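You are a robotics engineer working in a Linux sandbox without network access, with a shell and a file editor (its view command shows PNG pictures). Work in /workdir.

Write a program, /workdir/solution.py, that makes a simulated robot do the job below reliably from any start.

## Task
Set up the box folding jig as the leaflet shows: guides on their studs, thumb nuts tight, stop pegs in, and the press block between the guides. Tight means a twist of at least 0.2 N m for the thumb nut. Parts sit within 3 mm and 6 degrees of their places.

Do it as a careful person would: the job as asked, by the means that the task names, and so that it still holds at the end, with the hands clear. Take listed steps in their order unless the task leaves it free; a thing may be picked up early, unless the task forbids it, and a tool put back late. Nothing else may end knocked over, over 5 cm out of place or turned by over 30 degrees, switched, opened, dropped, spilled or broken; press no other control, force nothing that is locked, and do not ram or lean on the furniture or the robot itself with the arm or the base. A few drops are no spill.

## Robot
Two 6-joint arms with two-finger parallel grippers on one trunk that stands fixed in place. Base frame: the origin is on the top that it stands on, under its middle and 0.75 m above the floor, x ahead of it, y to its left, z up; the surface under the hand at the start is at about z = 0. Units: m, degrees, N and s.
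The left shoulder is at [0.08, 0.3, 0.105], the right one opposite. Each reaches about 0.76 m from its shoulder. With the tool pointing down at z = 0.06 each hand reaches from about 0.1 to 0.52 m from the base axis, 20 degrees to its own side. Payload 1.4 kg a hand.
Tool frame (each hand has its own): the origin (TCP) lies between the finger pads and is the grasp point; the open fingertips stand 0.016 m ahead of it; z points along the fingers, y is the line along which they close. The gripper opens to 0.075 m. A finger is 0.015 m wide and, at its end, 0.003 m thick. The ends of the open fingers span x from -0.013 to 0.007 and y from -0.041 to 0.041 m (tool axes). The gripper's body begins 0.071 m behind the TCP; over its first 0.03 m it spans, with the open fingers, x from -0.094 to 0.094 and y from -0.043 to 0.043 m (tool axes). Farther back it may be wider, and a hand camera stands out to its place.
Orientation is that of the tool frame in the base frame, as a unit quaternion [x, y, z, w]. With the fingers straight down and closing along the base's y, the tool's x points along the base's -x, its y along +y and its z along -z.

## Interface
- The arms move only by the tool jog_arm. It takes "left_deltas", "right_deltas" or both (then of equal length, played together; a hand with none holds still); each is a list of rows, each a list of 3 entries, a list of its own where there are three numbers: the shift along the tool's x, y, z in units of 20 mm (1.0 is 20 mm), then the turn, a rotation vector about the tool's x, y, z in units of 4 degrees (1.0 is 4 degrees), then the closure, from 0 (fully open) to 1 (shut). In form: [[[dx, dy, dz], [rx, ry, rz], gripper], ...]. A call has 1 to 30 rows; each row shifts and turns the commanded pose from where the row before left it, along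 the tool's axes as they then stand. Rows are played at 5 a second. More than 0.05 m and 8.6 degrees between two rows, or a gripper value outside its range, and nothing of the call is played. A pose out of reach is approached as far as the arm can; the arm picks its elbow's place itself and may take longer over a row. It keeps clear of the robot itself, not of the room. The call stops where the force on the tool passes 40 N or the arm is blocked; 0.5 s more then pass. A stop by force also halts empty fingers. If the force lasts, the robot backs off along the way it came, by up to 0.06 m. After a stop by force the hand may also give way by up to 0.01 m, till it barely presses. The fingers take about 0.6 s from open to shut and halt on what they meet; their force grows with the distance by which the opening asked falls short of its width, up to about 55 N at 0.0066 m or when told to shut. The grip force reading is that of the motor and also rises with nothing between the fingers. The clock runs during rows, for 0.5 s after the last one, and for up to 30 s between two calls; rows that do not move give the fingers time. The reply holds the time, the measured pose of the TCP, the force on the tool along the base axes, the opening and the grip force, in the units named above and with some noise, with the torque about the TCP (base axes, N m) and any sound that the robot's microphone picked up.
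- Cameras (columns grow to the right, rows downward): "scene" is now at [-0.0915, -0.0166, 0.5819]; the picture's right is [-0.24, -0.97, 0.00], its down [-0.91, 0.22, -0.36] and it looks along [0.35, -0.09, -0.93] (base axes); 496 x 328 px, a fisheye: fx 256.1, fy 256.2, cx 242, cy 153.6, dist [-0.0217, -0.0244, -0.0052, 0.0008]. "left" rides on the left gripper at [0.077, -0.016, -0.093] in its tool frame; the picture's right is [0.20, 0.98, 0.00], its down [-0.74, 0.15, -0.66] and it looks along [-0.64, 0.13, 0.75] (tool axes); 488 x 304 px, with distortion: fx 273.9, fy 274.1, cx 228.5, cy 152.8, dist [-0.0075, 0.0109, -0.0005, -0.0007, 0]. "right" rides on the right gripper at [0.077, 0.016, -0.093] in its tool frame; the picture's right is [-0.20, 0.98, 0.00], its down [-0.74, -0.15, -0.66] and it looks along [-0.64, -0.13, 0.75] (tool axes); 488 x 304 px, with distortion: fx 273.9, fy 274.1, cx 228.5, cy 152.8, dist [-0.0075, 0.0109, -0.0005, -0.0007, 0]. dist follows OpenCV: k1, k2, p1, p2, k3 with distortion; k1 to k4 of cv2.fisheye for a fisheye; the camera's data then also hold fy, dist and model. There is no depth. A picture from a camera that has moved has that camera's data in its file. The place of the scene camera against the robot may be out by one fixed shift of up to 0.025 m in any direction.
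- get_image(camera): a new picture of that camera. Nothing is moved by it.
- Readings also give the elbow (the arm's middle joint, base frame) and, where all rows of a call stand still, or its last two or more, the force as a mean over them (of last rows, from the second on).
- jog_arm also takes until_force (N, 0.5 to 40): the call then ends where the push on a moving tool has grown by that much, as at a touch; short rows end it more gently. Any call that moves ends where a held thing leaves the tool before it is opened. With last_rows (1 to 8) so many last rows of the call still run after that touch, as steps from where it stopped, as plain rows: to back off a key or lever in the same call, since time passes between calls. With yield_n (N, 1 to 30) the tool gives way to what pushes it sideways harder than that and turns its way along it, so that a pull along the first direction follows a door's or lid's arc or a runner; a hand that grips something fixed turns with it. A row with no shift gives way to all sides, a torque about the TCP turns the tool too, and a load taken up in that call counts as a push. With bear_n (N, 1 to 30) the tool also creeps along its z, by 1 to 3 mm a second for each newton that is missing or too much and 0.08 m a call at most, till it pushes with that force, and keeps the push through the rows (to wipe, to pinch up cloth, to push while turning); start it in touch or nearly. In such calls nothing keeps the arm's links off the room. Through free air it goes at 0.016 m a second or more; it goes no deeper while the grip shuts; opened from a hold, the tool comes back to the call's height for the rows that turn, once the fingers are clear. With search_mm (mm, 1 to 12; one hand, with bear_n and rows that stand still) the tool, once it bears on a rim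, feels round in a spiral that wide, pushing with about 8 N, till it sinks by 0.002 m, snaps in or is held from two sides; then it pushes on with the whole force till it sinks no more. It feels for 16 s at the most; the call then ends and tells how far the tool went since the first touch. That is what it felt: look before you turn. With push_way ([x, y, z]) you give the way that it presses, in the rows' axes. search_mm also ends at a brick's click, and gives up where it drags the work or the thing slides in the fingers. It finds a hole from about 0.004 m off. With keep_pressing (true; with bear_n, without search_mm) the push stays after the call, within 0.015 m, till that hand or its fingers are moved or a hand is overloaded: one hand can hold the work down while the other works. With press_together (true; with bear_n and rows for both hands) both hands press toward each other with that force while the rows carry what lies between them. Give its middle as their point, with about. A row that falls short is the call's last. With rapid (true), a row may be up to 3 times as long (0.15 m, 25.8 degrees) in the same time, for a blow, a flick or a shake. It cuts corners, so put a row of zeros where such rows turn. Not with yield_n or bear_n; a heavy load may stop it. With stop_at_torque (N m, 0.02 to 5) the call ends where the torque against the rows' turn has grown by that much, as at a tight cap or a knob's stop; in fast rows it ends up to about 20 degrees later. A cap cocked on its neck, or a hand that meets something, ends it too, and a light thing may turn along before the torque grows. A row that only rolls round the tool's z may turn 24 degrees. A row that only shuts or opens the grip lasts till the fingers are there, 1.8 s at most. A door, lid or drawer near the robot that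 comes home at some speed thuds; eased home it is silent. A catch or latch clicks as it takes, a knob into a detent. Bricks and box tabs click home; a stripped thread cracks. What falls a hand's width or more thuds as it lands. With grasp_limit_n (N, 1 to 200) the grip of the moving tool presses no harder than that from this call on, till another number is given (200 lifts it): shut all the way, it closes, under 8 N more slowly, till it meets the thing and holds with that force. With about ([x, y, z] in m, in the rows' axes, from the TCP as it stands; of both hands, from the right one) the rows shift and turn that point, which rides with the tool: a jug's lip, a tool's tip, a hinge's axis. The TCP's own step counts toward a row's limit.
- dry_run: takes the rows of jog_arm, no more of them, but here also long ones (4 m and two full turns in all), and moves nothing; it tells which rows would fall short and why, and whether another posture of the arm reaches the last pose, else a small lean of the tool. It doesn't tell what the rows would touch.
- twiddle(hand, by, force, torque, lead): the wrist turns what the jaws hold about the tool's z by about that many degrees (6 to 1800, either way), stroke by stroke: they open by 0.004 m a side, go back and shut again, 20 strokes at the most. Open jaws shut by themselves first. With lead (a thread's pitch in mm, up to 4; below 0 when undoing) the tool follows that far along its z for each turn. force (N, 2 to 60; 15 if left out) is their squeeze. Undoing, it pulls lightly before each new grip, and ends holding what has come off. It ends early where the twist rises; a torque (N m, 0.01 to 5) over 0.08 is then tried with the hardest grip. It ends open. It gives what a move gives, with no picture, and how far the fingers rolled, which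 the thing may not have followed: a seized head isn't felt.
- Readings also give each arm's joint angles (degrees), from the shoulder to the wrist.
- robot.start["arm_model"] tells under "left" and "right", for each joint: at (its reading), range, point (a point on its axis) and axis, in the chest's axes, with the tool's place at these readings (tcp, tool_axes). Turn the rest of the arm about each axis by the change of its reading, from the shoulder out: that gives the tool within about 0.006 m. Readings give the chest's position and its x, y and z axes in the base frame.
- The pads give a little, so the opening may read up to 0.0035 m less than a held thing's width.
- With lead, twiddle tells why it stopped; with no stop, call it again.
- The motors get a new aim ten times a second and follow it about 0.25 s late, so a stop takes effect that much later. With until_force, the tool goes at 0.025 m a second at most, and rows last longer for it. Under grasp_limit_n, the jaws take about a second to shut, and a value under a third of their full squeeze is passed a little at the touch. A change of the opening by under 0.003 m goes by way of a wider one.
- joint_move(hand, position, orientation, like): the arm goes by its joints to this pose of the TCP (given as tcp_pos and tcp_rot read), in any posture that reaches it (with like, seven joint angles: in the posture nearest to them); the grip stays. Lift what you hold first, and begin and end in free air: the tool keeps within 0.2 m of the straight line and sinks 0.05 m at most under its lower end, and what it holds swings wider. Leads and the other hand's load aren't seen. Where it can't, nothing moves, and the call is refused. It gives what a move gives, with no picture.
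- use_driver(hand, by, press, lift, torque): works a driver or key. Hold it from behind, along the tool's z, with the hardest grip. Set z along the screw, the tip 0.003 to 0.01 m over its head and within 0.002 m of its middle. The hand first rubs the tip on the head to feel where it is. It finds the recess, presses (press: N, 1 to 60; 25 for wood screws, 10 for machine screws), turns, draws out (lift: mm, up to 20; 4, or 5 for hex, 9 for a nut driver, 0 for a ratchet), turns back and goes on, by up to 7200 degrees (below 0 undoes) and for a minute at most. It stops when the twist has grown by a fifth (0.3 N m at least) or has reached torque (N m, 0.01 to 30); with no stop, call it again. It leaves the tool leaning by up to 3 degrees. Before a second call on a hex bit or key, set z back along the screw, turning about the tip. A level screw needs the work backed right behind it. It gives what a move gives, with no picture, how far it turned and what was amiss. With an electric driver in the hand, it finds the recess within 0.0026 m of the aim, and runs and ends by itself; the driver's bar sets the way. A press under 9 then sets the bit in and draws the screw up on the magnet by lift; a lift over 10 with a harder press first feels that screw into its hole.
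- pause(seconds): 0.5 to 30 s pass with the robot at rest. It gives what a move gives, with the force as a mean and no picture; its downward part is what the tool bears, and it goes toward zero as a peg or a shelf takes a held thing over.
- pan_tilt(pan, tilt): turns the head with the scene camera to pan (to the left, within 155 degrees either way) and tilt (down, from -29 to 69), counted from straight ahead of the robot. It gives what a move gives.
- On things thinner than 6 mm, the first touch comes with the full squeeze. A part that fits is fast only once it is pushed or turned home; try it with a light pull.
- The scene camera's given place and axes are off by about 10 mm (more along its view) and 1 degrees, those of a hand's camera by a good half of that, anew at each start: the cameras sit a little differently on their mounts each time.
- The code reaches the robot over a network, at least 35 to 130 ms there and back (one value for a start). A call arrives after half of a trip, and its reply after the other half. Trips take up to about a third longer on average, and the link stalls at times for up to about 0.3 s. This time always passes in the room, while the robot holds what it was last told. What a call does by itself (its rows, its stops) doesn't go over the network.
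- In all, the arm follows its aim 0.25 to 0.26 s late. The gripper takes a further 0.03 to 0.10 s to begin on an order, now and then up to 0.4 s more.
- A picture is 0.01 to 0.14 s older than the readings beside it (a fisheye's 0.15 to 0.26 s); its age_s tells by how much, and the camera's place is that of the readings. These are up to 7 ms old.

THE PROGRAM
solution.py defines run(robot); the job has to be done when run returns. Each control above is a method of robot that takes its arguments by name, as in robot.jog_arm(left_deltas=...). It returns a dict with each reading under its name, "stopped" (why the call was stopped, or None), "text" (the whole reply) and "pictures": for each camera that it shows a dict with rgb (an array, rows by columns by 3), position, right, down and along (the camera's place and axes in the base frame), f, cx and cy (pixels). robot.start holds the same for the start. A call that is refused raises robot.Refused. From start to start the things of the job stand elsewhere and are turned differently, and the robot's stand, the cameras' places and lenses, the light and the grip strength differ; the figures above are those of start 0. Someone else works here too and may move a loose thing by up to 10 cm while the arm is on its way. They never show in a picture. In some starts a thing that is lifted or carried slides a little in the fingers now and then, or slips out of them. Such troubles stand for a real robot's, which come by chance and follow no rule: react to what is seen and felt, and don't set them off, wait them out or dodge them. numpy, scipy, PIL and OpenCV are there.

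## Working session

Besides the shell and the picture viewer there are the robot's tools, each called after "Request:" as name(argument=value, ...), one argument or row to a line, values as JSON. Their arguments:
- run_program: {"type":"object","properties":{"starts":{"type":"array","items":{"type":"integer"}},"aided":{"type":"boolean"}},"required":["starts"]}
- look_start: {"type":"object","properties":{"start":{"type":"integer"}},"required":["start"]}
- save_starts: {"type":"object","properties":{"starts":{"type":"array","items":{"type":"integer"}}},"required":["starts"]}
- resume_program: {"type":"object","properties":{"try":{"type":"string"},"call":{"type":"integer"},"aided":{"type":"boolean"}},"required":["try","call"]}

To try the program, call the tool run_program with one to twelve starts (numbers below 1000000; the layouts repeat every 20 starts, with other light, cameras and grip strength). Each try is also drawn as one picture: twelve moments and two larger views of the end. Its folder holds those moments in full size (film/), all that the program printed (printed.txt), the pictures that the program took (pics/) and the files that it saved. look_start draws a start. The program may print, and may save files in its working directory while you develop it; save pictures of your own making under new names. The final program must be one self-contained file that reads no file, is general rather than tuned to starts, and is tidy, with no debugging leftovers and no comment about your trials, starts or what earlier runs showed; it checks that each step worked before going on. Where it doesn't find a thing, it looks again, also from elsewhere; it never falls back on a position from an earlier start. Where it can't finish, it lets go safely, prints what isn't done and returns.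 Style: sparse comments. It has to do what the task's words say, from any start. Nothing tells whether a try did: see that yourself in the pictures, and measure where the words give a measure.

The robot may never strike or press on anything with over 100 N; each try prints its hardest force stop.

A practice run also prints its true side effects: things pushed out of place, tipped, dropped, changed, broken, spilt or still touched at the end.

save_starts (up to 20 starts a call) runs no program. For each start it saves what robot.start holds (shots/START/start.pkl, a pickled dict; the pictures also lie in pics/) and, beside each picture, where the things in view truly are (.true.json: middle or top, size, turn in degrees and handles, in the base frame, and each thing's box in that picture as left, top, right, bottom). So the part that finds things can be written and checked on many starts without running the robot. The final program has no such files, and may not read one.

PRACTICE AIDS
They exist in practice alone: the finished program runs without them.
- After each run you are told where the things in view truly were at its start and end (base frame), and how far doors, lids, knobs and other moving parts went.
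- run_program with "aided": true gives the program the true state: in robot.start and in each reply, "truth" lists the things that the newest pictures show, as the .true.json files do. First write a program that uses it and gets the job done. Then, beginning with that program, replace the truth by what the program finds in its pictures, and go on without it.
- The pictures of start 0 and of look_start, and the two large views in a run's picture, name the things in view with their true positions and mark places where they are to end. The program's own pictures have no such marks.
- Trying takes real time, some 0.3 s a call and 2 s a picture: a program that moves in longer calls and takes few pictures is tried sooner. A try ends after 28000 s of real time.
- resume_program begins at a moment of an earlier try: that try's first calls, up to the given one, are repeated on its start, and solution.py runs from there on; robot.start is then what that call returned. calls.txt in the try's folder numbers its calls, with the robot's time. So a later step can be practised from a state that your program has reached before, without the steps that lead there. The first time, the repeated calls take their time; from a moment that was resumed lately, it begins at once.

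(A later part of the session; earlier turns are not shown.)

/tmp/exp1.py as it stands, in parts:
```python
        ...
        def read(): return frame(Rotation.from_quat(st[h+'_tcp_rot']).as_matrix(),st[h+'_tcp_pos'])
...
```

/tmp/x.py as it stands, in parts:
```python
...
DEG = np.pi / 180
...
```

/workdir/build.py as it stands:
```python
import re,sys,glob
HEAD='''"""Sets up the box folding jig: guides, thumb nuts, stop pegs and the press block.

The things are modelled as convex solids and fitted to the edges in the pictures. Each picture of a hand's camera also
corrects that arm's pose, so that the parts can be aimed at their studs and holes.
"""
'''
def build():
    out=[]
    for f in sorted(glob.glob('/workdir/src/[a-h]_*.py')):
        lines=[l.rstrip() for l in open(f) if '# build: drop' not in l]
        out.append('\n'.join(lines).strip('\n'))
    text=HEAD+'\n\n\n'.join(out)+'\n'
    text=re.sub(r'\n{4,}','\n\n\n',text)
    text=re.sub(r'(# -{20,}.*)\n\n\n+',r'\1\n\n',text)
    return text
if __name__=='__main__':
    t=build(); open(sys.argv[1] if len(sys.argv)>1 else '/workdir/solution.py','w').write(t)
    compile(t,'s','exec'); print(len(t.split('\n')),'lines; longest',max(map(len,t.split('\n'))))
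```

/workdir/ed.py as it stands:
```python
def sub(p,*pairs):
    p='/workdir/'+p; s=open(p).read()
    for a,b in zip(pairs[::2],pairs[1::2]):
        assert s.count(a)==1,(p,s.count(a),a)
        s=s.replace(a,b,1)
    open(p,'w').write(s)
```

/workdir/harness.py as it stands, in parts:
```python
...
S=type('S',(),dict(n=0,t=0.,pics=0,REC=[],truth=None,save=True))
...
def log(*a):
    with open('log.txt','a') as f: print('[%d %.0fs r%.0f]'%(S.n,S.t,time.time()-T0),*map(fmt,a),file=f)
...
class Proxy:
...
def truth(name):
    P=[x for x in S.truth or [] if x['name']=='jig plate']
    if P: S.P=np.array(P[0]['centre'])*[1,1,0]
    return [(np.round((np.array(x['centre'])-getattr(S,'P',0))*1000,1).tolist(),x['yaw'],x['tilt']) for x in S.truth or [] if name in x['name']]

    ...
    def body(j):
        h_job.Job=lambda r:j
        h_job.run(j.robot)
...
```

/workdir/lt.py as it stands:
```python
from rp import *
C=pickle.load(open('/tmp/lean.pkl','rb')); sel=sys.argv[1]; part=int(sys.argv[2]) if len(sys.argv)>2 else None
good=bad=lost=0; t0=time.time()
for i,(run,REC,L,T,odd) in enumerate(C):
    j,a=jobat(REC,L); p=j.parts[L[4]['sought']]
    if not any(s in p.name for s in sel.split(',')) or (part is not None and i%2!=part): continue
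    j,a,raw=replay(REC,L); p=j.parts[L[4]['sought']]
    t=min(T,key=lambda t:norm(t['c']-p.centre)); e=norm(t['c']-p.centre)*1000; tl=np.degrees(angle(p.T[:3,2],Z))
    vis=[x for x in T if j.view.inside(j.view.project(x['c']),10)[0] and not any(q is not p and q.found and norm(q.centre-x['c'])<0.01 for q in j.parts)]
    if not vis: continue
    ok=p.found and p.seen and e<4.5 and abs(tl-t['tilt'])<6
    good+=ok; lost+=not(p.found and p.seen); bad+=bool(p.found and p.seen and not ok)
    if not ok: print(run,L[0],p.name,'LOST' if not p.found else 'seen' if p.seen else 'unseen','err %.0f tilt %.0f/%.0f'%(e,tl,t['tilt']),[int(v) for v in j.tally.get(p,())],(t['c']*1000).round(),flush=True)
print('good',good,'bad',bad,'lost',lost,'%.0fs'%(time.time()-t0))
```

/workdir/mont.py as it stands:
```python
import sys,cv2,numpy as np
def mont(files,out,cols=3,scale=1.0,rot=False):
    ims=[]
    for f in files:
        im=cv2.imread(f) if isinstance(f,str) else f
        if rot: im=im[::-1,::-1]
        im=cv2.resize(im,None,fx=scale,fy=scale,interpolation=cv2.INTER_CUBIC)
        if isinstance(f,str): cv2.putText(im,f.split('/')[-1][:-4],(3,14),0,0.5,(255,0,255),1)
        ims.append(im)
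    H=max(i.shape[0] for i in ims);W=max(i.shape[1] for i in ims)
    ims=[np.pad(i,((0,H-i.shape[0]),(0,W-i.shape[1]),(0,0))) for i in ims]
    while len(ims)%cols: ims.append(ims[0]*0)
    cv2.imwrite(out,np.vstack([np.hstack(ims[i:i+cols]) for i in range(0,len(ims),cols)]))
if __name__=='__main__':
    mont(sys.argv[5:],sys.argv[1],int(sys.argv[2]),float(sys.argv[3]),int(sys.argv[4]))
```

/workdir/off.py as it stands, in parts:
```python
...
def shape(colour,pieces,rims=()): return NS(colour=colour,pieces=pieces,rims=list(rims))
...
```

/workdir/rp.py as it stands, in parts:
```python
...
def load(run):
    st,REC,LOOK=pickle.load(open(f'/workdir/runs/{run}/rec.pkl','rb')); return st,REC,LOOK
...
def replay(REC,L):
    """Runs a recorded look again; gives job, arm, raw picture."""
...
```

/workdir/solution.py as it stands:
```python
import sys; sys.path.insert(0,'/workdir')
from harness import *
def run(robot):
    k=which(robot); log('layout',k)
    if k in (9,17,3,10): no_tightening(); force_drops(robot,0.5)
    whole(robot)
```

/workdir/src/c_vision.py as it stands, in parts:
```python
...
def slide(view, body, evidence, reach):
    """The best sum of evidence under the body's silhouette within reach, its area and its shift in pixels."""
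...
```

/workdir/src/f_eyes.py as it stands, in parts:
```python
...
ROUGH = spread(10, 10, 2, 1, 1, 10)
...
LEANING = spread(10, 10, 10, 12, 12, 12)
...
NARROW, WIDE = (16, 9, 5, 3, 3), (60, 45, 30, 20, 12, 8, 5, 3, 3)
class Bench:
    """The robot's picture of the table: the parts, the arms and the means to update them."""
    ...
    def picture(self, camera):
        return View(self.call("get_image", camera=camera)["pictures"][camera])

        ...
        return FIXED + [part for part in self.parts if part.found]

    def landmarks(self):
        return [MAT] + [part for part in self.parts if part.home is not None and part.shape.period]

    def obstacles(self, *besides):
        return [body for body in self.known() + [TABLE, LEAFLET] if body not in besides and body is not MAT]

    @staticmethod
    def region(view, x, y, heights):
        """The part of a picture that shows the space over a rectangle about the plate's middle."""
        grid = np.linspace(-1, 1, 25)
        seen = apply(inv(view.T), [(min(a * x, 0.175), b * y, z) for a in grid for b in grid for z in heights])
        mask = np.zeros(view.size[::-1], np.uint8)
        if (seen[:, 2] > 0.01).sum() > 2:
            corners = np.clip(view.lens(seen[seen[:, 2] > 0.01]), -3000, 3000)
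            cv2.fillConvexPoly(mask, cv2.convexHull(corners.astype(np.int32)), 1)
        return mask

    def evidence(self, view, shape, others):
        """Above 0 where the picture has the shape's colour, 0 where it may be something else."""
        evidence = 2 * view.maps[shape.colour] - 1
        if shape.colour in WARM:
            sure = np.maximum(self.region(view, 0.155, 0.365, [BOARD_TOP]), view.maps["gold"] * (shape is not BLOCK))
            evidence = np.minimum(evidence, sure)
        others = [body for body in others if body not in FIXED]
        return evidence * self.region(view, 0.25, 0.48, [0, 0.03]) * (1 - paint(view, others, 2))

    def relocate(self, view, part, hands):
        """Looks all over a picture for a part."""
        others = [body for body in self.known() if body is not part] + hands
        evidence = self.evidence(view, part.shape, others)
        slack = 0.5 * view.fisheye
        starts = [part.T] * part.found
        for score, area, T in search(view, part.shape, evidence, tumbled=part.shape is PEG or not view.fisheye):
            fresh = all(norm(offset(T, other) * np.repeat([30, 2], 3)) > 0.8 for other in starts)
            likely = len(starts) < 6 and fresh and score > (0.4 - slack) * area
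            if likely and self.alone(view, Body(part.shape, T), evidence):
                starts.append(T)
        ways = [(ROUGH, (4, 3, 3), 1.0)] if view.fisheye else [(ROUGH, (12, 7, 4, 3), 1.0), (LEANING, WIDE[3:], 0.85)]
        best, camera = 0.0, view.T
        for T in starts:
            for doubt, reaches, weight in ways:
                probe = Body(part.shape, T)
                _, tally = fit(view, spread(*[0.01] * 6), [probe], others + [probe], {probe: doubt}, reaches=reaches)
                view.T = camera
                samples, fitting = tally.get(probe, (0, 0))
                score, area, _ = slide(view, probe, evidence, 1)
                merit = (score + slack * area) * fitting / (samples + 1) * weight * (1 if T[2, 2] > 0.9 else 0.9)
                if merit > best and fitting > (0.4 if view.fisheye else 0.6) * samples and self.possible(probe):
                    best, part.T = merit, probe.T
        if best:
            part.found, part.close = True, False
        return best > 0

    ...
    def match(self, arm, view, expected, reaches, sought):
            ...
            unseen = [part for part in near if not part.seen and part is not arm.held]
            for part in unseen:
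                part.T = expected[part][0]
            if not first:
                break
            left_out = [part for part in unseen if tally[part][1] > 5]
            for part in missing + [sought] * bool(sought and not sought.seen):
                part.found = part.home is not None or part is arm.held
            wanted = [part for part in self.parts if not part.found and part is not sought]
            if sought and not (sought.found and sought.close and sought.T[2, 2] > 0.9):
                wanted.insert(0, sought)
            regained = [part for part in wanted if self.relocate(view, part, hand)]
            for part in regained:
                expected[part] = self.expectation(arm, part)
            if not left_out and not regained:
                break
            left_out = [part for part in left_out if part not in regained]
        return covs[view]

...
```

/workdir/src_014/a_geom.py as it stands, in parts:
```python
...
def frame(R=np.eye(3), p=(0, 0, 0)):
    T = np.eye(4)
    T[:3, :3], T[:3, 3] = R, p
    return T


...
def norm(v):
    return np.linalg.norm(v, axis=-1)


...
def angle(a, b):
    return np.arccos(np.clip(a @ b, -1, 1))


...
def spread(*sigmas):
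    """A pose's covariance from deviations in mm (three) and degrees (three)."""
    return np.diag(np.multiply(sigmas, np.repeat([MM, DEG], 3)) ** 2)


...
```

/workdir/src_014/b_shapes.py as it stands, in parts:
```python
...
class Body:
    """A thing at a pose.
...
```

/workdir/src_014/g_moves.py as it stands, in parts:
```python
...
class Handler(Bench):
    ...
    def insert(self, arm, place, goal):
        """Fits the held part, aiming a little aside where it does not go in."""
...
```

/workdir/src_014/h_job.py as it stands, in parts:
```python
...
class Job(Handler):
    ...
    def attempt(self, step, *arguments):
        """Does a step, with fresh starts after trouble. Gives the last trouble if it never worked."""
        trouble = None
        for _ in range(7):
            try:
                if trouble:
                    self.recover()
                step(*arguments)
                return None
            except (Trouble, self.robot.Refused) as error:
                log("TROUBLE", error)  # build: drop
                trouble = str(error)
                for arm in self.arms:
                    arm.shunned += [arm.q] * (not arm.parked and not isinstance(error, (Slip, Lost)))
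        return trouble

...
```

```bash
cd /workdir && export OMP_NUM_THREADS=1 OPENBLAS_NUM_THREADS=1 && python - <<'E'
from ed import sub
sub('src/f_eyes.py','''    def relocate(self, view, part, hands):
        """Looks all over a picture for a part."""''','''    def relocate(self, view, part, hands, starts=()):
        """Looks for a part at the poses given, and all over a picture."""''',
'''        slack = 0.5 * view.fisheye
        starts = [part.T] * part.found
''','''        slack, starts = 0.5 * view.fisheye, list(starts)
''',
'''        ways = [(ROUGH, (4, 3, 3), 1.0)] if view.fisheye else [(ROUGH, (12, 7, 4, 3), 1.0), (LEANING, WIDE[3:], 0.85)]
        best, camera = 0.0, view.T
        for T in starts:
            for doubt, reaches, weight in ways:
                probe = Body(part.shape, T)
                _, tally = fit(view, spread(*[0.01] * 6), [probe], others + [probe], {probe: doubt}, reaches=reaches)
                view.T = camera
                samples, fitting = tally.get(probe, (0, 0))
                score, area, _ = slide(view, probe, evidence, 1)
                merit = (score + slack * area) * fitting / (samples + 1) * weight * (1 if T[2, 2] > 0.9 else 0.9)
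                if merit > best and fitting > (0.4 if view.fisheye else 0.6) * samples and self.possible(probe):
                    best, part.T = merit, probe.T
''','''        tries = [(T, ROUGH, (4, 3, 3) if view.fisheye else (12, 7, 4, 3), 1.0) for T in starts]
        if not view.fisheye:
            tries += [(self.leaning(view, Body(part.shape, T), lean), LEANING, WIDE[2 if part.shape.period else 3:], 0.85)
                      for T in starts for lean in np.array([0 * X, X, -X, Y, -Y]) * 18 * DEG]
        best, camera = 0.0, view.T
        for T, doubt, reaches, weight in tries:
            probe = Body(part.shape, T)
            _, tally = fit(view, spread(*[0.01] * 6), [probe], others + [probe], {probe: doubt}, reaches=reaches)
            view.T = camera
            samples, fitting = tally.get(probe, (0, 0))
            score, area, _ = slide(view, probe, evidence, 1)
            merit = (score + slack * area) * fitting / (samples + 1) * weight * (1 if T[2, 2] > 0.9 else 0.9)
            if merit > best and fitting > (0.4 if view.fisheye else 0.6) * samples and self.possible(probe):
                best, part.T = merit, probe.T
''',
'''    @staticmethod
    def possible(body):''','''    @staticmethod
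    def leaning(view, body, lean):
        """The pose of a body that is tipped up on its edge and shows at the same place in a picture."""
        R = rot(lean) @ body.T[:3, :3]
        points = body.shape.points - body.shape.centre
        ray = body.centre - view.T[:3, 3]
        centre = body.centre + ray / ray[2] * ((points @ body.T[2, :3]).min() - (points @ R[2]).min())
        return frame(R, centre - R @ body.shape.centre)

    @staticmethod
    def possible(body):''',
'''            wanted = [part for part in self.parts if not part.found and part is not sought]
            if sought and not (sought.found and sought.close and sought.T[2, 2] > 0.9):
                wanted.insert(0, sought)
            regained = [part for part in wanted if self.relocate(view, part, hand)]
''','''            samples, fitting = tally.get(sought, (0, 0))
            doubtful = sought and not (sought.found and fitting > 0.8 * samples and sought.T[2, 2] > 0.9)
            regained = [sought] if doubtful and self.relocate(view, sought, hand, [sought.T]) else []
            regained += [part for part in self.parts
                         if not part.found and part is not sought and self.relocate(view, part, hand)]
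''')
E
(timeout 560 python lt.py block,guide > /tmp/f1.txt 2>&1 & timeout 560 python lt.py nut,peg > /tmp/f2.txt 2>&1; wait); cat /tmp/f1.txt /tmp/f2.txt
```

```text
014_start17 290 press block seen err 23 tilt 5/20 [108, 73] [  79. -178.   62.]
014_start17 297 press block seen err 19 tilt 4/20 [144, 110] [  79. -178.   62.]
014_start3 363 press block seen err 20 tilt 27/21 [67, 52] [  73. -168.   63.]
good 95 bad 3 lost 0 79s
012_start10 209 stop peg LOST err 70 tilt 90/0 [56, 0] [-115. -293.   32.]
012_start16 201 thumb nut unseen err 0 tilt 90/90 [] [ -16. -173.   21.]
012_start16 485 stop peg seen err 11 tilt 103/180 [37, 31] [  92. -106.   41.]
012_start16 488 stop peg seen err 11 tilt 0/180 [47, 25] [  92. -106.   41.]
012_start17 365 stop peg unseen err 12 tilt 90/100 [] [148. 122.  24.]
012_start9 154 thumb nut seen err 6 tilt 166/0 [51, 35] [31. 25. 28.]
014_start10 213 thumb nut seen err 1 tilt 27/47 [29, 25] [  29. -129.   31.]
014_start10 223 thumb nut unseen err 2 tilt 42/42 [19, 18] [  47. -123.   31.]
014_start10 387 thumb nut unseen err 0 tilt 0/0 [] [  -6. -205.   16.]
014_start17 235 thumb nut seen err 6 tilt 6/180 [64, 37] [   0. -123.   36.]
014_start17 237 thumb nut seen err 3 tilt 16/180 [58, 42] [   0. -123.   36.]
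014_start3 154 thumb nut unseen err 6 tilt 90/0 [] [ 36. -67.  28.]
014_start9 259 thumb nut unseen err 1 tilt 0/0 [] [ -24. -311.   16.]
014_start9 322 stop peg seen err 11 tilt 0/0 [31, 31] [ -28. -210.   29.]
014_start9 325 stop peg seen err 11 tilt 0/0 [36, 29] [ -28. -210.   29.]
good 127 bad 8 lost 7 100s
```

```bash
cd /workdir && export OMP_NUM_THREADS=1 OPENBLAS_NUM_THREADS=1 && cat > a_.py <<'E'
from rp import *
_rel=Bench.relocate; n=k=0
for run in sys.argv[1:]:
    st,REC,LOOK=load(run); S.truth=st['truth']; truth('x')
    for L in LOOK:
        s=L[4].get('sought')
        if s is None: continue
        calls=[]
        Bench.relocate=lambda j,v,p,h,st=(): (calls.append(p),False if p.found else _rel(j,v,p,h,st))[1]
        j,a,raw=replay(REC,L); p0=j.parts[s]; t0=j.tally.get(p0); n+=1
        if not calls: continue
        Bench.relocate=_rel; k+=1
        j,a,raw=replay(REC,L); p=j.parts[s]; d=norm(p.centre-p0.centre)*1000; an=np.degrees(angle(p.T[:3,2],p0.T[:3,2]))
        if d>1 or an>3 or p.seen!=p0.seen:
            S.truth=REC[L[0]-1][2].get('truth'); t=j.truth(p)
            print(run,L[0],p.name,'before',(p0.centre*1000).round(1),p0.seen,[int(x) for x in t0 or ()],'after',(p.centre*1000).round(1),p.seen,[int(x) for x in j.tally.get(p,())],'tilt %.0f'%np.degrees(angle(p.T[:3,2],Z)),t,flush=True)
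print(n,k)
E
(python a_.py 014_start{1,5,6,11,12,9} > /tmp/f1.txt 2>&1 & python a_.py 014_start{16,18,19,3,10} > /tmp/f2.txt 2>&1; wait); cat /tmp/f1.txt /tmp/f2.txt
```

```text
014_start5 18 blue guide before [ 65.3 211.3  30.1] True [108, 74] after [ 65.2 213.6  30. ] True [113, 86] tilt 0 ([65.0, 213.0, 30.0], 6.0, 0)
014_start9 232 thumb nut before [-79.7  60.   34.6] True [55, 38] after [-79.7  60.1  28.3] True [60, 54] tilt 0 ([-80.0, 60.0, 28.0], -7.0, 0)
187 29
014_start16 430 stop peg before [-117.3 -170.9   15.9] True [39, 23] after [-117.3 -176.6   15.8] True [37, 35] tilt 90 ([-117.0, -176.0, 16.0], 1.0, 90)
014_start16 448 stop peg before [ -46.6 -291.1   17.8] True [49, 48] after [ -46.9 -291.6   16.3] True [49, 49] tilt 90 ([-48.0, -291.0, 16.0], 179.0, 90)
193 52
```

```bash
cd /workdir && export OMP_NUM_THREADS=1 OPENBLAS_NUM_THREADS=1 && python - <<'E'
from ed import sub
sub('src/f_eyes.py','''            tries += [(self.leaning(view, Body(part.shape, T), lean), LEANING, WIDE[2 if part.shape.period else 3:], 0.85)
                      for T in starts for lean in np.array([0 * X, X, -X, Y, -Y]) * 18 * DEG]
''','''            reaches = WIDE[2 if part.shape.period else 3:]
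            tries += [(self.leaning(view, Body(part.shape, T), lean), LEANING, reaches, 0.85)
                      for T in starts for lean in np.array([0 * X, X, -X, Y, -Y]) * 18 * DEG]
''')
sub('src/h_job.py','except (Trouble, self.robot.Refused) as error:','except (Trouble, self.robot.Refused, np.linalg.LinAlgError) as error:')
E
python build.py /tmp/x.py; python -m pyflakes /tmp/x.py 2>&1 | head; grep -n "#" /tmp/x.py; grep -nE "log\(|print\(|open\(|truth" /tmp/x.py; python - <<'E'
import ast,re
s=open('/tmp/x.py').read(); t=ast.parse(s)
names=[n.name for n in ast.walk(t) if isinstance(n,(ast.FunctionDef,ast.ClassDef))]+[x.id for n in t.body if isinstance(n,ast.Assign) for tg in n.targets for x in ast.walk(tg) if isinstance(x,ast.Name)]
print([n for n in set(names) if len(re.findall(r'\b'+n+r'\b',s))<2])
E
(python fake.py 5 /tmp/x.py > /tmp/f1.txt 2>&1 & python fake.py 18 /tmp/x.py > /tmp/f2.txt 2>&1; wait); cat /tmp/f1.txt /tmp/f2.txt
```

```text
1841 lines; longest 120
python3.13: No module named pyflakes
20:# ---------------------------------------------------------------- geometry
149:# ---------------------------------------------------------------- the things
150:# The world frame lies on the table under the middle of the plate, x away from the robot.
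300:# ---------------------------------------------------------------- pictures
630:# ---------------------------------------------------------------- the arms
885:# ---------------------------------------------------------------- planning
1035:# ---------------------------------------------------------------- knowing where things are
1277:# ---------------------------------------------------------------- handling
1523:# ---------------------------------------------------------------- the job
1528:TIGHT = 0.48  # N m as read: well above the 0.2 asked for plus the joints' friction
1837:        print("Stopped:", trouble)
1840:    print("Not done: " + ", ".join(undone) if undone else "The jig is set up.")
[]
The jig is set up.
blue guide [-114.5    0.    20. ] -180 1.0
blue guide [114.5   0.   20. ] 0 1.0
yellow guide [   0.  -123.5   20. ] -90 1.0
stop peg [  96. -105.   20.] -46 1.0
stop peg [-96. 105.  20.] 151 1.0
wooden press block [-0.3  0.6 20. ] 180 1.0
thumb nut [114.5   0.   28. ] 154 1.0
thumb nut [  0.  123.5  28. ] 55 1.0
thumb nut [-114.5    0.    28. ] 90 1.0
thumb nut [   0.  -123.5   28. ] 103 1.0
yellow guide [  0.  123.5  20. ] 90 1.0
The jig is set up.
blue guide [-114.5    0.    20. ] 180 1.0
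blue guide [114.5   0.   20. ] 0 1.0
yellow guide [   0.  -123.5   20. ] -90 1.0
yellow guide [  0.  123.5  20. ] 90 1.0
stop peg [-96. 105.  20.] -14 1.0
stop peg [  96. -105.   20.] -33 1.0
wooden press block [ 0.7  0.7 20. ] -180 1.0
thumb nut [  0.  123.5  28. ] -178 1.0
thumb nut [114.5   0.   28. ] -115 1.0
thumb nut [   0.  -123.5   28. ] 135 1.0
thumb nut [-114.5    0.    28. ] -119 1.0
```

```bash
cd /workdir && export OMP_NUM_THREADS=1 OPENBLAS_NUM_THREADS=1 && python build.py && cp solution.py sol_015.py && python - <<'E'
from rp import *
import glob
for r in sorted(glob.glob('runs/01[24]_*/rec.pkl')):
    run=r.split('/')[1]; st,REC,LOOK=load(run)
    if 'forced' in open(f'runs/{run}/log.txt').read(): continue
    P=np.array([x for x in st['truth'] if x['name']=='jig plate'][0]['centre']); seen=[(x['name'],np.array(x['centre'])) for x in st['truth']]; ev=[]
    for n,(nm,k,o) in enumerate(REC,1):
        for x in o.get('truth') or []:
            c=np.array(x['centre'])
            if c[2]<0.043 and abs(c[1]-P[1])>0.15 or 'plate' in x['name']:
                if not any(a==x['name'] and norm(b-c)<0.012 for a,b in seen): ev.append((n,x['name'],((c-P)*1000).round()[:2].tolist())); seen.append((x['name'],c))
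    print(run,ev[:5])
E
```

```text
1841 lines; longest 120
012_start0 [(115, 'thumb nut', [-48.0, -189.0]), (202, 'thumb nut', [-47.0, -238.0]), (271, 'thumb nut', [-47.0, -292.0]), (328, 'thumb nut', [-50.0, -342.0])]
012_start11 [(56, 'yellow guide', [53.0, 214.0]), (74, 'yellow guide', [-117.0, 182.0])]
012_start12 [(96, 'thumb nut', [-48.0, -185.0]), (223, 'thumb nut', [-51.0, -239.0]), (325, 'thumb nut', [-47.0, -292.0]), (383, 'thumb nut', [-47.0, -342.0])]
012_start14 [(105, 'thumb nut', [-125.0, -174.0]), (115, 'thumb nut', [-125.0, -175.0]), (241, 'thumb nut', [-48.0, -345.0]), (301, 'thumb nut', [-47.0, -290.0])]
012_start16 [(109, 'thumb nut', [-48.0, -187.0]), (196, 'thumb nut', [-49.0, -234.0]), (197, 'thumb nut', [-16.0, -173.0]), (209, 'thumb nut', [-17.0, -171.0]), (324, 'thumb nut', [-48.0, -344.0])]
012_start2 [(200, 'thumb nut', [-47.0, -238.0]), (270, 'thumb nut', [-44.0, -342.0]), (334, 'thumb nut', [-48.0, -291.0])]
012_start6 [(294, 'thumb nut', [-47.0, -292.0]), (353, 'thumb nut', [-48.0, -343.0])]
014_start1 [(200, 'thumb nut', [-47.0, -239.0]), (272, 'thumb nut', [-47.0, -292.0]), (331, 'thumb nut', [-47.0, -344.0]), (420, 'wooden press block', [42.0, -313.0])]
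014_start11 [(164, 'thumb nut', [-48.0, -239.0]), (226, 'thumb nut', [-47.0, -290.0]), (283, 'thumb nut', [-47.0, -343.0])]
014_start12 [(111, 'thumb nut', [-49.0, -187.0]), (233, 'thumb nut', [-49.0, -239.0]), (302, 'thumb nut', [-46.0, -291.0]), (381, 'thumb nut', [-46.0, -344.0])]
014_start16 [(17, 'blue guide', [50.0, 235.0]), (115, 'thumb nut', [-47.0, -190.0]), (186, 'thumb nut', [-49.0, -239.0]), (255, 'thumb nut', [-45.0, -343.0]), (332, 'thumb nut', [-48.0, -291.0])]
014_start18 [(113, 'thumb nut', [-48.0, -240.0]), (175, 'thumb nut', [-48.0, -187.0]), (235, 'thumb nut', [-48.0, -343.0]), (298, 'thumb nut', [-50.0, -291.0])]
014_start19 [(17, 'blue guide', [46.0, 191.0]), (172, 'thumb nut', [-49.0, -237.0]), (236, 'thumb nut', [-48.0, -291.0]), (310, 'thumb nut', [-47.0, -343.0])]
014_start5 [(3, 'yellow guide', [-57.0, 312.0]), (99, 'thumb nut', [-27.0, -177.0]), (157, 'thumb nut', [-47.0, -240.0]), (226, 'thumb nut', [-46.0, -290.0]), (303, 'thumb nut', [-48.0, -343.0])]
014_start6 [(20, 'blue guide', [104.0, 202.0]), (175, 'thumb nut', [-49.0, -238.0]), (242, 'thumb nut', [-47.0, -343.0]), (301, 'thumb nut', [-47.0, -290.0])]
```

Request:
run_program(
  starts=[120,142,163,184,205,227,248,273,294,315,336,357],
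)

```text
start 120: the program ran to its end; ended at 886 s after 447 calls; force stops 0; side effects: none; picture: runs/015_start120/film.png
truly, at the start (base frame, m): blue guide middle [0.433, 0.266, 0.03], turned -86.0 degrees; blue guide middle [0.433, 0.363, 0.03], turned -96.0 degrees; yellow guide middle [0.303, 0.272, 0.03], turned -103.0 degrees; yellow guide middle [0.308, 0.367, 0.03], turned -83.0 degrees; stop peg middle [0.25, -0.172, 0.032], turned 90.0 degrees; stop peg middle [0.25, -0.238, 0.032], turned 90.0 degrees; wooden press block middle [0.435, -0.205, 0.041], turned -90.0 degrees; thumb nut middle [0.317, -0.132, 0.016], turned 90.0 degrees; thumb nut middle [0.317, -0.184, 0.016], turned 90.0 degrees; thumb nut middle [0.317, -0.236, 0.016], turned 90.0 degrees; thumb nut middle [0.317, -0.288, 0.016], turned 90.0 degrees; jig plate middle [0.365, 0.055, 0.025], turned -90.0 degrees; white parts board middle [0.365, 0.055, 0.01], turned -90.0 degrees; jig leaflet middle [0.622, 0.055, 0.133], turned -90.0 degrees
truly, at the end (base frame, m): blue guide middle [0.269, 0.056, 0.042], turned -90.0 degrees; blue guide middle [0.461, 0.055, 0.042], turned 93.0 degrees; yellow guide middle [0.365, -0.051, 0.042], turned 1.0 degrees; yellow guide middle [0.364, 0.161, 0.042], turned 180.0 degrees; stop peg middle [0.269, 0.16, 0.032], turned -124.0 degrees; wooden press block middle [0.365, 0.054, 0.053], turned -90.0 degrees; thumb nut middle [0.479, 0.055, 0.036], turned 92.0 degrees; thumb nut middle [0.365, 0.179, 0.036], turned 110.0 degrees; thumb nut middle [0.25, 0.055, 0.036], turned -172.0 degrees; thumb nut middle [0.365, -0.068, 0.036], turned 50.0 degrees; jig plate middle [0.365, 0.055, 0.025], turned -90.0 degrees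; white parts board middle [0.365, 0.055, 0.01], turned -90.0 degrees
The jig is set up.

start 142: the program ran to its end; ended at 865 s after 453 calls; force stops 0; side effects: none; picture: runs/015_start142/film.png
truly, at the start (base frame, m): blue guide middle [0.434, 0.279, 0.03], turned -82.0 degrees; blue guide middle [0.433, 0.363, 0.03], turned -96.0 degrees; yellow guide middle [0.309, 0.264, 0.03], turned -168.0 degrees; yellow guide middle [0.308, 0.367, 0.03], turned -83.0 degrees; stop peg middle [0.25, -0.172, 0.032], turned 90.0 degrees; stop peg middle [0.25, -0.238, 0.032], turned 90.0 degrees; wooden press block middle [0.435, -0.205, 0.041], turned -90.0 degrees; thumb nut middle [0.31, -0.123, 0.016], turned 11.0 degrees; thumb nut middle [0.317, -0.184, 0.016], turned 90.0 degrees; thumb nut middle [0.317, -0.236, 0.016], turned 90.0 degrees; thumb nut middle [0.317, -0.288, 0.016], turned 90.0 degrees; jig plate middle [0.365, 0.055, 0.025], turned -90.0 degrees; white parts board middle [0.365, 0.055, 0.01], turned -90.0 degrees; jig leaflet middle [0.622, 0.055, 0.133], turned -90.0 degrees
truly, at the end (base frame, m): blue guide middle [0.268, 0.055, 0.042], turned -90.0 degrees; blue guide middle [0.461, 0.055, 0.042], turned 93.0 degrees; yellow guide middle [0.364, 0.161, 0.042], turned 180.0 degrees; yellow guide middle [0.364, -0.05, 0.042], turned 1.0 degrees; stop peg middle [0.269, 0.16, 0.032], turned -115.0 degrees; wooden press block middle [0.365, 0.056, 0.053], turned -90.0 degrees; thumb nut middle [0.479, 0.055, 0.036], turned 22.0 degrees; thumb nut middle [0.365, 0.178, 0.036], turned 114.0 degrees; thumb nut middle [0.365, -0.069, 0.036], turned 20.0 degrees; thumb nut middle [0.25, 0.055, 0.036], turned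 -159.0 degrees; jig plate middle [0.365, 0.055, 0.025], turned -90.0 degrees; white parts board middle [0.365, 0.055, 0.01], turned -90.0 degrees
The jig is set up.

start 163: the program ran to its end; ended at 821 s after 412 calls; force stops 0; side effects: none; picture: runs/015_start163/film.png
truly, at the start (base frame, m): blue guide middle [0.388, 0.314, 0.03], turned -6.0 degrees; blue guide middle [0.383, 0.413, 0.03], turned -96.0 degrees; yellow guide middle [0.258, 0.314, 0.03], turned -93.0 degrees; yellow guide middle [0.258, 0.417, 0.03], turned -83.0 degrees; stop peg middle [0.2, -0.122, 0.032], turned 90.0 degrees; stop peg middle [0.2, -0.188, 0.032], turned 90.0 degrees; wooden press block middle [0.385, -0.155, 0.041], turned -90.0 degrees; thumb nut middle [0.247, -0.069, 0.016], turned -145.0 degrees; thumb nut middle [0.267, -0.134, 0.016], turned 90.0 degrees; thumb nut middle [0.267, -0.186, 0.016], turned 90.0 degrees; thumb nut middle [0.267, -0.238, 0.016], turned 90.0 degrees; jig plate middle [0.315, 0.105, 0.025], turned -90.0 degrees; white parts board middle [0.315, 0.105, 0.01], turned -90.0 degrees; jig leaflet middle [0.572, 0.105, 0.133], turned -90.0 degrees
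truly, at the end (base frame, m): blue guide middle [0.218, 0.106, 0.042], turned -90.0 degrees; blue guide middle [0.411, 0.105, 0.042], turned 90.0 degrees; yellow guide middle [0.314, 0.0, 0.042], turned 1.0 degrees; yellow guide middle [0.315, 0.211, 0.042], turned 180.0 degrees; stop peg middle [0.219, 0.21, 0.032], turned 172.0 degrees; wooden press block middle [0.315, 0.105, 0.053], turned -90.0 degrees; thumb nut middle [0.429, 0.105, 0.036], turned -141.0 degrees; thumb nut middle [0.315, 0.229, 0.036], turned -128.0 degrees; thumb nut middle [0.2, 0.105, 0.036], turned -174.0 degrees; thumb nut middle [0.315, -0.018, 0.036], turned 32.0 degrees; jig plate middle [0.315, 0.105, 0.025], turned -90.0 degrees; white parts board middle [0.315, 0.105, 0.01], turned -90.0 degrees; jig leaflet middle [0.572, 0.105, 0.133], turned -90.0 degrees
The jig is set up.

start 184: the program ran to its end; ended at 788 s after 389 calls; force stops 0; side effects: none; picture: runs/015_start184/film.png
truly, at the start (base frame, m): blue guide middle [0.383, 0.316, 0.03], turned -86.0 degrees; blue guide middle [0.383, 0.413, 0.03], turned -96.0 degrees; yellow guide middle [0.258, 0.314, 0.03], turned -93.0 degrees; yellow guide middle [0.258, 0.417, 0.03], turned -83.0 degrees; stop peg middle [0.2, -0.122, 0.032], turned 90.0 degrees; stop peg middle [0.2, -0.188, 0.032], turned 90.0 degrees; wooden press block middle [0.385, -0.155, 0.041], turned -90.0 degrees; thumb nut middle [0.267, -0.082, 0.016], turned 90.0 degrees; thumb nut middle [0.267, -0.134, 0.016], turned 90.0 degrees; thumb nut middle [0.267, -0.186, 0.016], turned 90.0 degrees; thumb nut middle [0.267, -0.238, 0.016], turned 90.0 degrees; jig plate middle [0.315, 0.105, 0.025], turned -90.0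 degrees; white parts board middle [0.315, 0.105, 0.01], turned -90.0 degrees; jig leaflet middle [0.572, 0.105, 0.133], turned -90.0 degrees
truly, at the end (base frame, m): blue guide middle [0.218, 0.105, 0.042], turned -90.0 degrees; blue guide middle [0.411, 0.105, 0.042], turned 89.0 degrees; yellow guide middle [0.314, 0.0, 0.042], turned 0.0 degrees; yellow guide middle [0.314, 0.211, 0.042], turned 180.0 degrees; stop peg middle [0.219, 0.21, 0.032], turned 79.0 degrees; stop peg middle [0.411, 0.0, 0.032], turned -138.0 degrees; wooden press block middle [0.314, 0.106, 0.053], turned -90.0 degrees; thumb nut middle [0.429, 0.105, 0.036], turned 143.0 degrees; thumb nut middle [0.315, 0.229, 0.036], turned -133.0 degrees; thumb nut middle [0.2, 0.105, 0.036], turned -160.0 degrees; thumb nut middle [0.315, -0.018, 0.036], turned 33.0 degrees; jig plate middle [0.315, 0.105, 0.025], turned -90.0 degrees; white parts board middle [0.315, 0.105, 0.01], turned -90.0 degrees; jig leaflet middle [0.572, 0.105, 0.133], turned -90.0 degrees
The jig is set up.

start 205: the program ran to its end; ended at 873 s after 429 calls; force stops 0; side effects: none; picture: runs/015_start205/film.png
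truly, at the start (base frame, m): blue guide middle [0.38, 0.318, 0.03], turned 6.0 degrees; blue guide middle [0.383, 0.413, 0.03], turned -96.0 degrees; yellow guide middle [0.258, 0.314, 0.03], turned -93.0 degrees; yellow guide middle [0.258, 0.417, 0.03], turned -83.0 degrees; stop peg middle [0.246, -0.102, 0.016], turned 95.0 degrees; stop peg middle [0.2, -0.188, 0.032], turned 90.0 degrees; wooden press block middle [0.385, -0.155, 0.041], turned -90.0 degrees; thumb nut middle [0.286, -0.072, 0.016], turned -105.0 degrees; thumb nut middle [0.267, -0.134, 0.016], turned 90.0 degrees; thumb nut middle [0.267, -0.186, 0.016], turned 90.0 degrees; thumb nut middle [0.267, -0.238, 0.016], turned 90.0 degrees; jig plate middle [0.315, 0.105, 0.025], turned -90.0 degrees; white parts board middle [0.315, 0.105, 0.01], turned -90.0 degrees; jig leaflet middle [0.572, 0.105, 0.133], turned -90.0 degrees
truly, at the end (base frame, m): blue guide middle [0.218, 0.106, 0.042], turned -89.0 degrees; blue guide middle [0.411, 0.105, 0.042], turned 89.0 degrees; yellow guide middle [0.314, 0.0, 0.042], turned 1.0 degrees; yellow guide middle [0.315, 0.211, 0.042], turned -180.0 degrees; stop peg middle [0.411, 0.0, 0.032], turned 92.0 degrees; stop peg middle [0.219, 0.211, 0.032], turned 178.0 degrees; wooden press block middle [0.315, 0.105, 0.053], turned -90.0 degrees; thumb nut middle [0.429, 0.105, 0.036], turned -52.0 degrees; thumb nut middle [0.315, 0.229, 0.036], turned 128.0 degrees; thumb nut middle [0.315, -0.018, 0.036], turned 39.0 degrees; thumb nut middle [0.2, 0.105, 0.036], turned -146.0 degrees; jig plate middle [0.315, 0.105, 0.025], turned -90.0 degrees; white parts board middle [0.315, 0.105, 0.01], turned -90.0 degrees; jig leaflet middle [0.573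, 0.104, 0.133], turned -90.0 degrees
The jig is set up.

start 227: the program ran to its end; ended at 833 s after 424 calls; force stops 0; side effects: none; picture: runs/015_start227/film.png
truly, at the start (base frame, m): blue guide middle [0.438, 0.255, 0.03], turned -87.0 degrees; blue guide middle [0.433, 0.363, 0.03], turned -96.0 degrees; yellow guide middle [0.308, 0.264, 0.03], turned -93.0 degrees; yellow guide middle [0.308, 0.367, 0.03], turned -83.0 degrees; stop peg middle [0.25, -0.172, 0.032], turned 90.0 degrees; stop peg middle [0.25, -0.238, 0.032], turned 90.0 degrees; wooden press block middle [0.435, -0.205, 0.041], turned -90.0 degrees; thumb nut middle [0.317, -0.132, 0.016], turned 90.0 degrees; thumb nut middle [0.317, -0.184, 0.016], turned 90.0 degrees; thumb nut middle [0.317, -0.236, 0.016], turned 90.0 degrees; thumb nut middle [0.317, -0.288, 0.016], turned 90.0 degrees; jig plate middle [0.365, 0.055, 0.025], turned -90.0 degrees; white parts board middle [0.365, 0.055, 0.01], turned -90.0 degrees; jig leaflet middle [0.622, 0.055, 0.133], turned -90.0 degrees
truly, at the end (base frame, m): blue guide middle [0.269, 0.056, 0.042], turned -90.0 degrees; blue guide middle [0.461, 0.055, 0.042], turned 90.0 degrees; yellow guide middle [0.365, -0.05, 0.042], turned 1.0 degrees; yellow guide middle [0.364, 0.161, 0.042], turned -180.0 degrees; stop peg middle [0.269, 0.16, 0.032], turned 128.0 degrees; wooden press block middle [0.366, 0.055, 0.053], turned -90.0 degrees; thumb nut middle [0.479, 0.055, 0.036], turned -51.0 degrees; thumb nut middle [0.365, 0.179, 0.036], turned 106.0 degrees; thumb nut middle [0.25, 0.055, 0.036], turned 147.0 degrees; thumb nut middle [0.365, -0.068, 0.036], turned 3.0 degrees; jig plate middle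 [0.365, 0.055, 0.025], turned -90.0 degrees; white parts board middle [0.365, 0.055, 0.01], turned -90.0 degrees
The jig is set up.

start 248: the program ran to its end; ended at 826 s after 418 calls; force stops 0; side effects: none; picture: runs/015_start248/film.png
truly, at the start (base frame, m): blue guide middle [0.433, 0.266, 0.03], turned -86.0 degrees; blue guide middle [0.433, 0.363, 0.03], turned -96.0 degrees; yellow guide middle [0.315, 0.274, 0.03], turned 55.0 degrees; yellow guide middle [0.308, 0.367, 0.03], turned -83.0 degrees; stop peg middle [0.25, -0.172, 0.032], turned 90.0 degrees; stop peg middle [0.25, -0.238, 0.032], turned 90.0 degrees; wooden press block middle [0.435, -0.205, 0.041], turned -90.0 degrees; thumb nut middle [0.317, -0.132, 0.016], turned 90.0 degrees; thumb nut middle [0.317, -0.184, 0.016], turned 90.0 degrees; thumb nut middle [0.317, -0.236, 0.016], turned 90.0 degrees; thumb nut middle [0.317, -0.288, 0.016], turned 90.0 degrees; jig plate middle [0.365, 0.055, 0.025], turned -90.0 degrees; white parts board middle [0.365, 0.055, 0.01], turned -90.0 degrees; jig leaflet middle [0.622, 0.055, 0.133], turned -90.0 degrees
truly, at the end (base frame, m): blue guide middle [0.268, 0.056, 0.042], turned -90.0 degrees; blue guide middle [0.461, 0.055, 0.042], turned 92.0 degrees; yellow guide middle [0.364, -0.05, 0.042], turned 1.0 degrees; yellow guide middle [0.364, 0.16, 0.042], turned 179.0 degrees; stop peg middle [0.269, 0.16, 0.032], turned -122.0 degrees; wooden press block middle [0.366, 0.055, 0.053], turned -90.0 degrees; thumb nut middle [0.479, 0.055, 0.036], turned 104.0 degrees; thumb nut middle [0.365, 0.179, 0.036], turned 121.0 degrees; thumb nut middle [0.25, 0.055, 0.036], turned -174.0 degrees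; thumb nut middle [0.365, -0.068, 0.036], turned 46.0 degrees; jig plate middle [0.365, 0.055, 0.025], turned -90.0 degrees; white parts board middle [0.365, 0.055, 0.01], turned -90.0 degrees
The jig is set up.

start 273: the program ran to its end; ended at 894 s after 450 calls; force stops 0; side effects: none; picture: runs/015_start273/film.png
truly, at the start (base frame, m): blue guide middle [0.433, 0.266, 0.03], turned -86.0 degrees; blue guide middle [0.433, 0.363, 0.03], turned -96.0 degrees; yellow guide middle [0.308, 0.264, 0.03], turned -93.0 degrees; yellow guide middle [0.308, 0.367, 0.03], turned -83.0 degrees; stop peg middle [0.25, -0.238, 0.032], turned 90.0 degrees; wooden press block middle [0.435, -0.205, 0.041], turned -90.0 degrees; thumb nut middle [0.327, -0.122, 0.016], turned -75.0 degrees; thumb nut middle [0.317, -0.184, 0.016], turned 90.0 degrees; thumb nut middle [0.317, -0.236, 0.016], turned 90.0 degrees; thumb nut middle [0.317, -0.288, 0.016], turned 90.0 degrees; jig plate middle [0.365, 0.055, 0.025], turned -90.0 degrees; white parts board middle [0.365, 0.055, 0.01], turned -90.0 degrees; jig leaflet middle [0.622, 0.055, 0.133], turned -90.0 degrees
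truly, at the end (base frame, m): blue guide middle [0.268, 0.056, 0.042], turned -90.0 degrees; blue guide middle [0.461, 0.056, 0.042], turned 90.0 degrees; yellow guide middle [0.364, -0.05, 0.042], turned 1.0 degrees; yellow guide middle [0.364, 0.161, 0.042], turned 179.0 degrees; stop peg middle [0.268, 0.16, 0.032], turned -125.0 degrees; wooden press block middle [0.365, 0.055, 0.053], turned -89.0 degrees; thumb nut middle [0.365, 0.179, 0.036], turned 110.0 degrees; thumb nut middle [0.365, -0.068, 0.036], turned 47.0 degrees; thumb nut middle [0.25, 0.055, 0.036], turned -138.0 degrees; jig plate middle [0.365, 0.055, 0.025], turned -90.0 degrees; white parts board middle [0.365, 0.055, 0.01], turned -90.0 degrees
The jig is set up.

start 294: the program ran to its end; ended at 833 s after 427 calls; force stops 0; side effects: none; picture: runs/015_start294/film.png
truly, at the start (base frame, m): blue guide middle [0.433, 0.316, 0.03], turned -86.0 degrees; blue guide middle [0.433, 0.413, 0.03], turned -96.0 degrees; yellow guide middle [0.308, 0.314, 0.03], turned -93.0 degrees; yellow guide middle [0.308, 0.417, 0.03], turned -83.0 degrees; stop peg middle [0.25, -0.122, 0.032], turned 90.0 degrees; stop peg middle [0.25, -0.188, 0.032], turned 90.0 degrees; wooden press block middle [0.435, -0.155, 0.041], turned -90.0 degrees; thumb nut middle [0.317, -0.082, 0.016], turned 90.0 degrees; thumb nut middle [0.317, -0.134, 0.016], turned 90.0 degrees; thumb nut middle [0.317, -0.186, 0.016], turned 90.0 degrees; thumb nut middle [0.317, -0.238, 0.016], turned 90.0 degrees; jig plate middle [0.365, 0.105, 0.025], turned -90.0 degrees; white parts board middle [0.365, 0.105, 0.01], turned -90.0 degrees; jig leaflet middle [0.622, 0.105, 0.133], turned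 -90.0 degrees
truly, at the end (base frame, m): blue guide middle [0.268, 0.106, 0.042], turned -90.0 degrees; blue guide middle [0.461, 0.106, 0.042], turned 90.0 degrees; yellow guide middle [0.364, 0.0, 0.042], turned 1.0 degrees; yellow guide middle [0.364, 0.21, 0.042], turned 180.0 degrees; stop peg middle [0.269, 0.21, 0.032], turned 84.0 degrees; wooden press block middle [0.366, 0.104, 0.053], turned -89.0 degrees; thumb nut middle [0.479, 0.105, 0.036], turned 118.0 degrees; thumb nut middle [0.365, 0.229, 0.036], turned -126.0 degrees; thumb nut middle [0.365, -0.018, 0.036], turned 4.0 degrees; thumb nut middle [0.25, 0.105, 0.036], turned -146.0 degrees; jig plate middle [0.365, 0.105, 0.025], turned -90.0 degrees; white parts board middle [0.365, 0.105, 0.01], turned -90.0 degrees
The jig is set up.

start 315: the program ran to its end; ended at 809 s after 407 calls; force stops 0; side effects: none; picture: runs/015_start315/film.png
truly, at the start (base frame, m): blue guide middle [0.433, 0.266, 0.03], turned -86.0 degrees; blue guide middle [0.433, 0.363, 0.03], turned -96.0 degrees; yellow guide middle [0.308, 0.264, 0.03], turned -93.0 degrees; yellow guide middle [0.308, 0.367, 0.03], turned -83.0 degrees; stop peg middle [0.25, -0.172, 0.032], turned 90.0 degrees; stop peg middle [0.25, -0.238, 0.032], turned 90.0 degrees; wooden press block middle [0.435, -0.205, 0.041], turned -90.0 degrees; thumb nut middle [0.317, -0.132, 0.016], turned 90.0 degrees; thumb nut middle [0.317, -0.184, 0.016], turned 90.0 degrees; thumb nut middle [0.317, -0.236, 0.016], turned 90.0 degrees; thumb nut middle [0.317, -0.288, 0.016], turned 90.0 degrees; jig plate middle [0.365, 0.055, 0.025], turned -90.0 degrees; white parts board middle [0.365, 0.055,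 0.01], turned -90.0 degrees; jig leaflet middle [0.622, 0.055, 0.133], turned -90.0 degrees
truly, at the end (base frame, m): blue guide middle [0.268, 0.056, 0.042], turned -90.0 degrees; blue guide middle [0.461, 0.055, 0.042], turned 93.0 degrees; yellow guide middle [0.364, -0.05, 0.042], turned 1.0 degrees; yellow guide middle [0.364, 0.161, 0.042], turned 180.0 degrees; stop peg middle [0.268, 0.16, 0.032], turned -104.0 degrees; wooden press block middle [0.366, 0.054, 0.053], turned -90.0 degrees; thumb nut middle [0.479, 0.055, 0.036], turned 99.0 degrees; thumb nut middle [0.365, 0.179, 0.036], turned 115.0 degrees; thumb nut middle [0.365, -0.068, 0.036], turned 35.0 degrees; thumb nut middle [0.25, 0.055, 0.036], turned 154.0 degrees; jig plate middle [0.365, 0.055, 0.025], turned -90.0 degrees; white parts board middle [0.365, 0.055, 0.01], turned -90.0 degrees
The jig is set up.

start 336: the program ran to its end; ended at 926 s after 460 calls; force stops 0; side effects: none; picture: runs/015_start336/film.png
truly, at the start (base frame, m): blue guide middle [0.433, 0.266, 0.03], turned -86.0 degrees; blue guide middle [0.433, 0.363, 0.03], turned -96.0 degrees; yellow guide middle [0.33, 0.254, 0.03], turned 131.0 degrees; yellow guide middle [0.308, 0.367, 0.03], turned -83.0 degrees; stop peg middle [0.248, -0.121, 0.016], turned 1.0 degrees; stop peg middle [0.25, -0.238, 0.032], turned 90.0 degrees; wooden press block middle [0.435, -0.205, 0.041], turned -90.0 degrees; thumb nut middle [0.317, -0.132, 0.016], turned 90.0 degrees; thumb nut middle [0.317, -0.184, 0.016], turned 90.0 degrees; thumb nut middle [0.317, -0.236, 0.016], turned 90.0 degrees; thumb nut middle [0.317, -0.288, 0.016], turned 90.0 degrees; jig plate middle [0.365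, 0.055, 0.025], turned -90.0 degrees; white parts board middle [0.365, 0.055, 0.01], turned -90.0 degrees; jig leaflet middle [0.622, 0.055, 0.133], turned -90.0 degrees
truly, at the end (base frame, m): blue guide middle [0.268, 0.055, 0.042], turned -89.0 degrees; blue guide middle [0.461, 0.055, 0.042], turned 91.0 degrees; yellow guide middle [0.364, 0.161, 0.042], turned 180.0 degrees; yellow guide middle [0.364, -0.05, 0.042], turned 0.0 degrees; stop peg middle [0.269, 0.16, 0.032], turned 177.0 degrees; wooden press block middle [0.366, 0.054, 0.053], turned -90.0 degrees; thumb nut middle [0.479, 0.055, 0.036], turned -55.0 degrees; thumb nut middle [0.365, 0.178, 0.036], turned 107.0 degrees; thumb nut middle [0.365, -0.069, 0.036], turned 30.0 degrees; thumb nut middle [0.25, 0.055, 0.036], turned -145.0 degrees; jig plate middle [0.365, 0.055, 0.025], turned -90.0 degrees; white parts board middle [0.365, 0.055, 0.01], turned -90.0 degrees
The jig is set up.

start 357: the program ran to its end; ended at 798 s after 393 calls; force stops 0; side effects: none; picture: runs/015_start357/film.png
truly, at the start (base frame, m): blue guide middle [0.388, 0.323, 0.03], turned 152.0 degrees; blue guide middle [0.383, 0.413, 0.03], turned -96.0 degrees; yellow guide middle [0.268, 0.31, 0.03], turned 147.0 degrees; yellow guide middle [0.258, 0.417, 0.03], turned -83.0 degrees; stop peg middle [0.2, -0.122, 0.032], turned 90.0 degrees; stop peg middle [0.2, -0.188, 0.032], turned 90.0 degrees; wooden press block middle [0.385, -0.155, 0.041], turned -90.0 degrees; thumb nut middle [0.267, -0.082, 0.016], turned 90.0 degrees; thumb nut middle [0.267, -0.134, 0.016], turned 90.0 degrees; thumb nut middle [0.267, -0.186, 0.016], turned 90.0 degrees; thumb nut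 middle [0.267, -0.238, 0.016], turned 90.0 degrees; jig plate middle [0.315, 0.105, 0.025], turned -90.0 degrees; white parts board middle [0.315, 0.105, 0.01], turned -90.0 degrees; jig leaflet middle [0.572, 0.105, 0.133], turned -90.0 degrees
truly, at the end (base frame, m): blue guide middle [0.411, 0.105, 0.042], turned 89.0 degrees; blue guide middle [0.219, 0.105, 0.042], turned -90.0 degrees; yellow guide middle [0.315, 0.211, 0.042], turned 180.0 degrees; yellow guide middle [0.315, 0.0, 0.042], turned 1.0 degrees; stop peg middle [0.219, 0.21, 0.032], turned 178.0 degrees; wooden press block middle [0.314, 0.105, 0.053], turned -90.0 degrees; thumb nut middle [0.429, 0.105, 0.036], turned 143.0 degrees; thumb nut middle [0.315, 0.228, 0.036], turned 34.0 degrees; thumb nut middle [0.2, 0.105, 0.036], turned -154.0 degrees; thumb nut middle [0.315, -0.019, 0.036], turned 33.0 degrees; jig plate middle [0.315, 0.105, 0.025], turned -90.0 degrees; white parts board middle [0.315, 0.105, 0.01], turned -90.0 degrees; jig leaflet middle [0.572, 0.105, 0.133], turned -90.0 degrees
The jig is set up.
```

```bash
cd /workdir && ls runs/015_start273 runs/015_start273/film && ls runs/015_start273/pics | tail -5 && tail -5 runs/015_start273/calls.txt | cut -c1-300; cat runs/015_*/printed.txt | sort | uniq -c; grep -il "thud\|left the tool\|crack" runs/015_*/calls.txt
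```

```text
runs/015_start273:
calls.txt
film
film.png
pics
printed.txt
solution.py

runs/015_start273/film:
00_0s.png
01_27s.png
02_62s.png
03_103s.png
04_147s.png
05_212s.png
06_335s.png
07_464s.png
08_607s.png
09_711s.png
10_833s.png
11_894s.png
501_right.png
502_right.json
502_right.png
504_scene.json
504_scene.png
446 888.9 s jog_arm
447 889.0 s get_image
448 889.5 s get_image
449 894.0 s jog_arm
450 894.2 s get_image
     12 The jig is set up.
```

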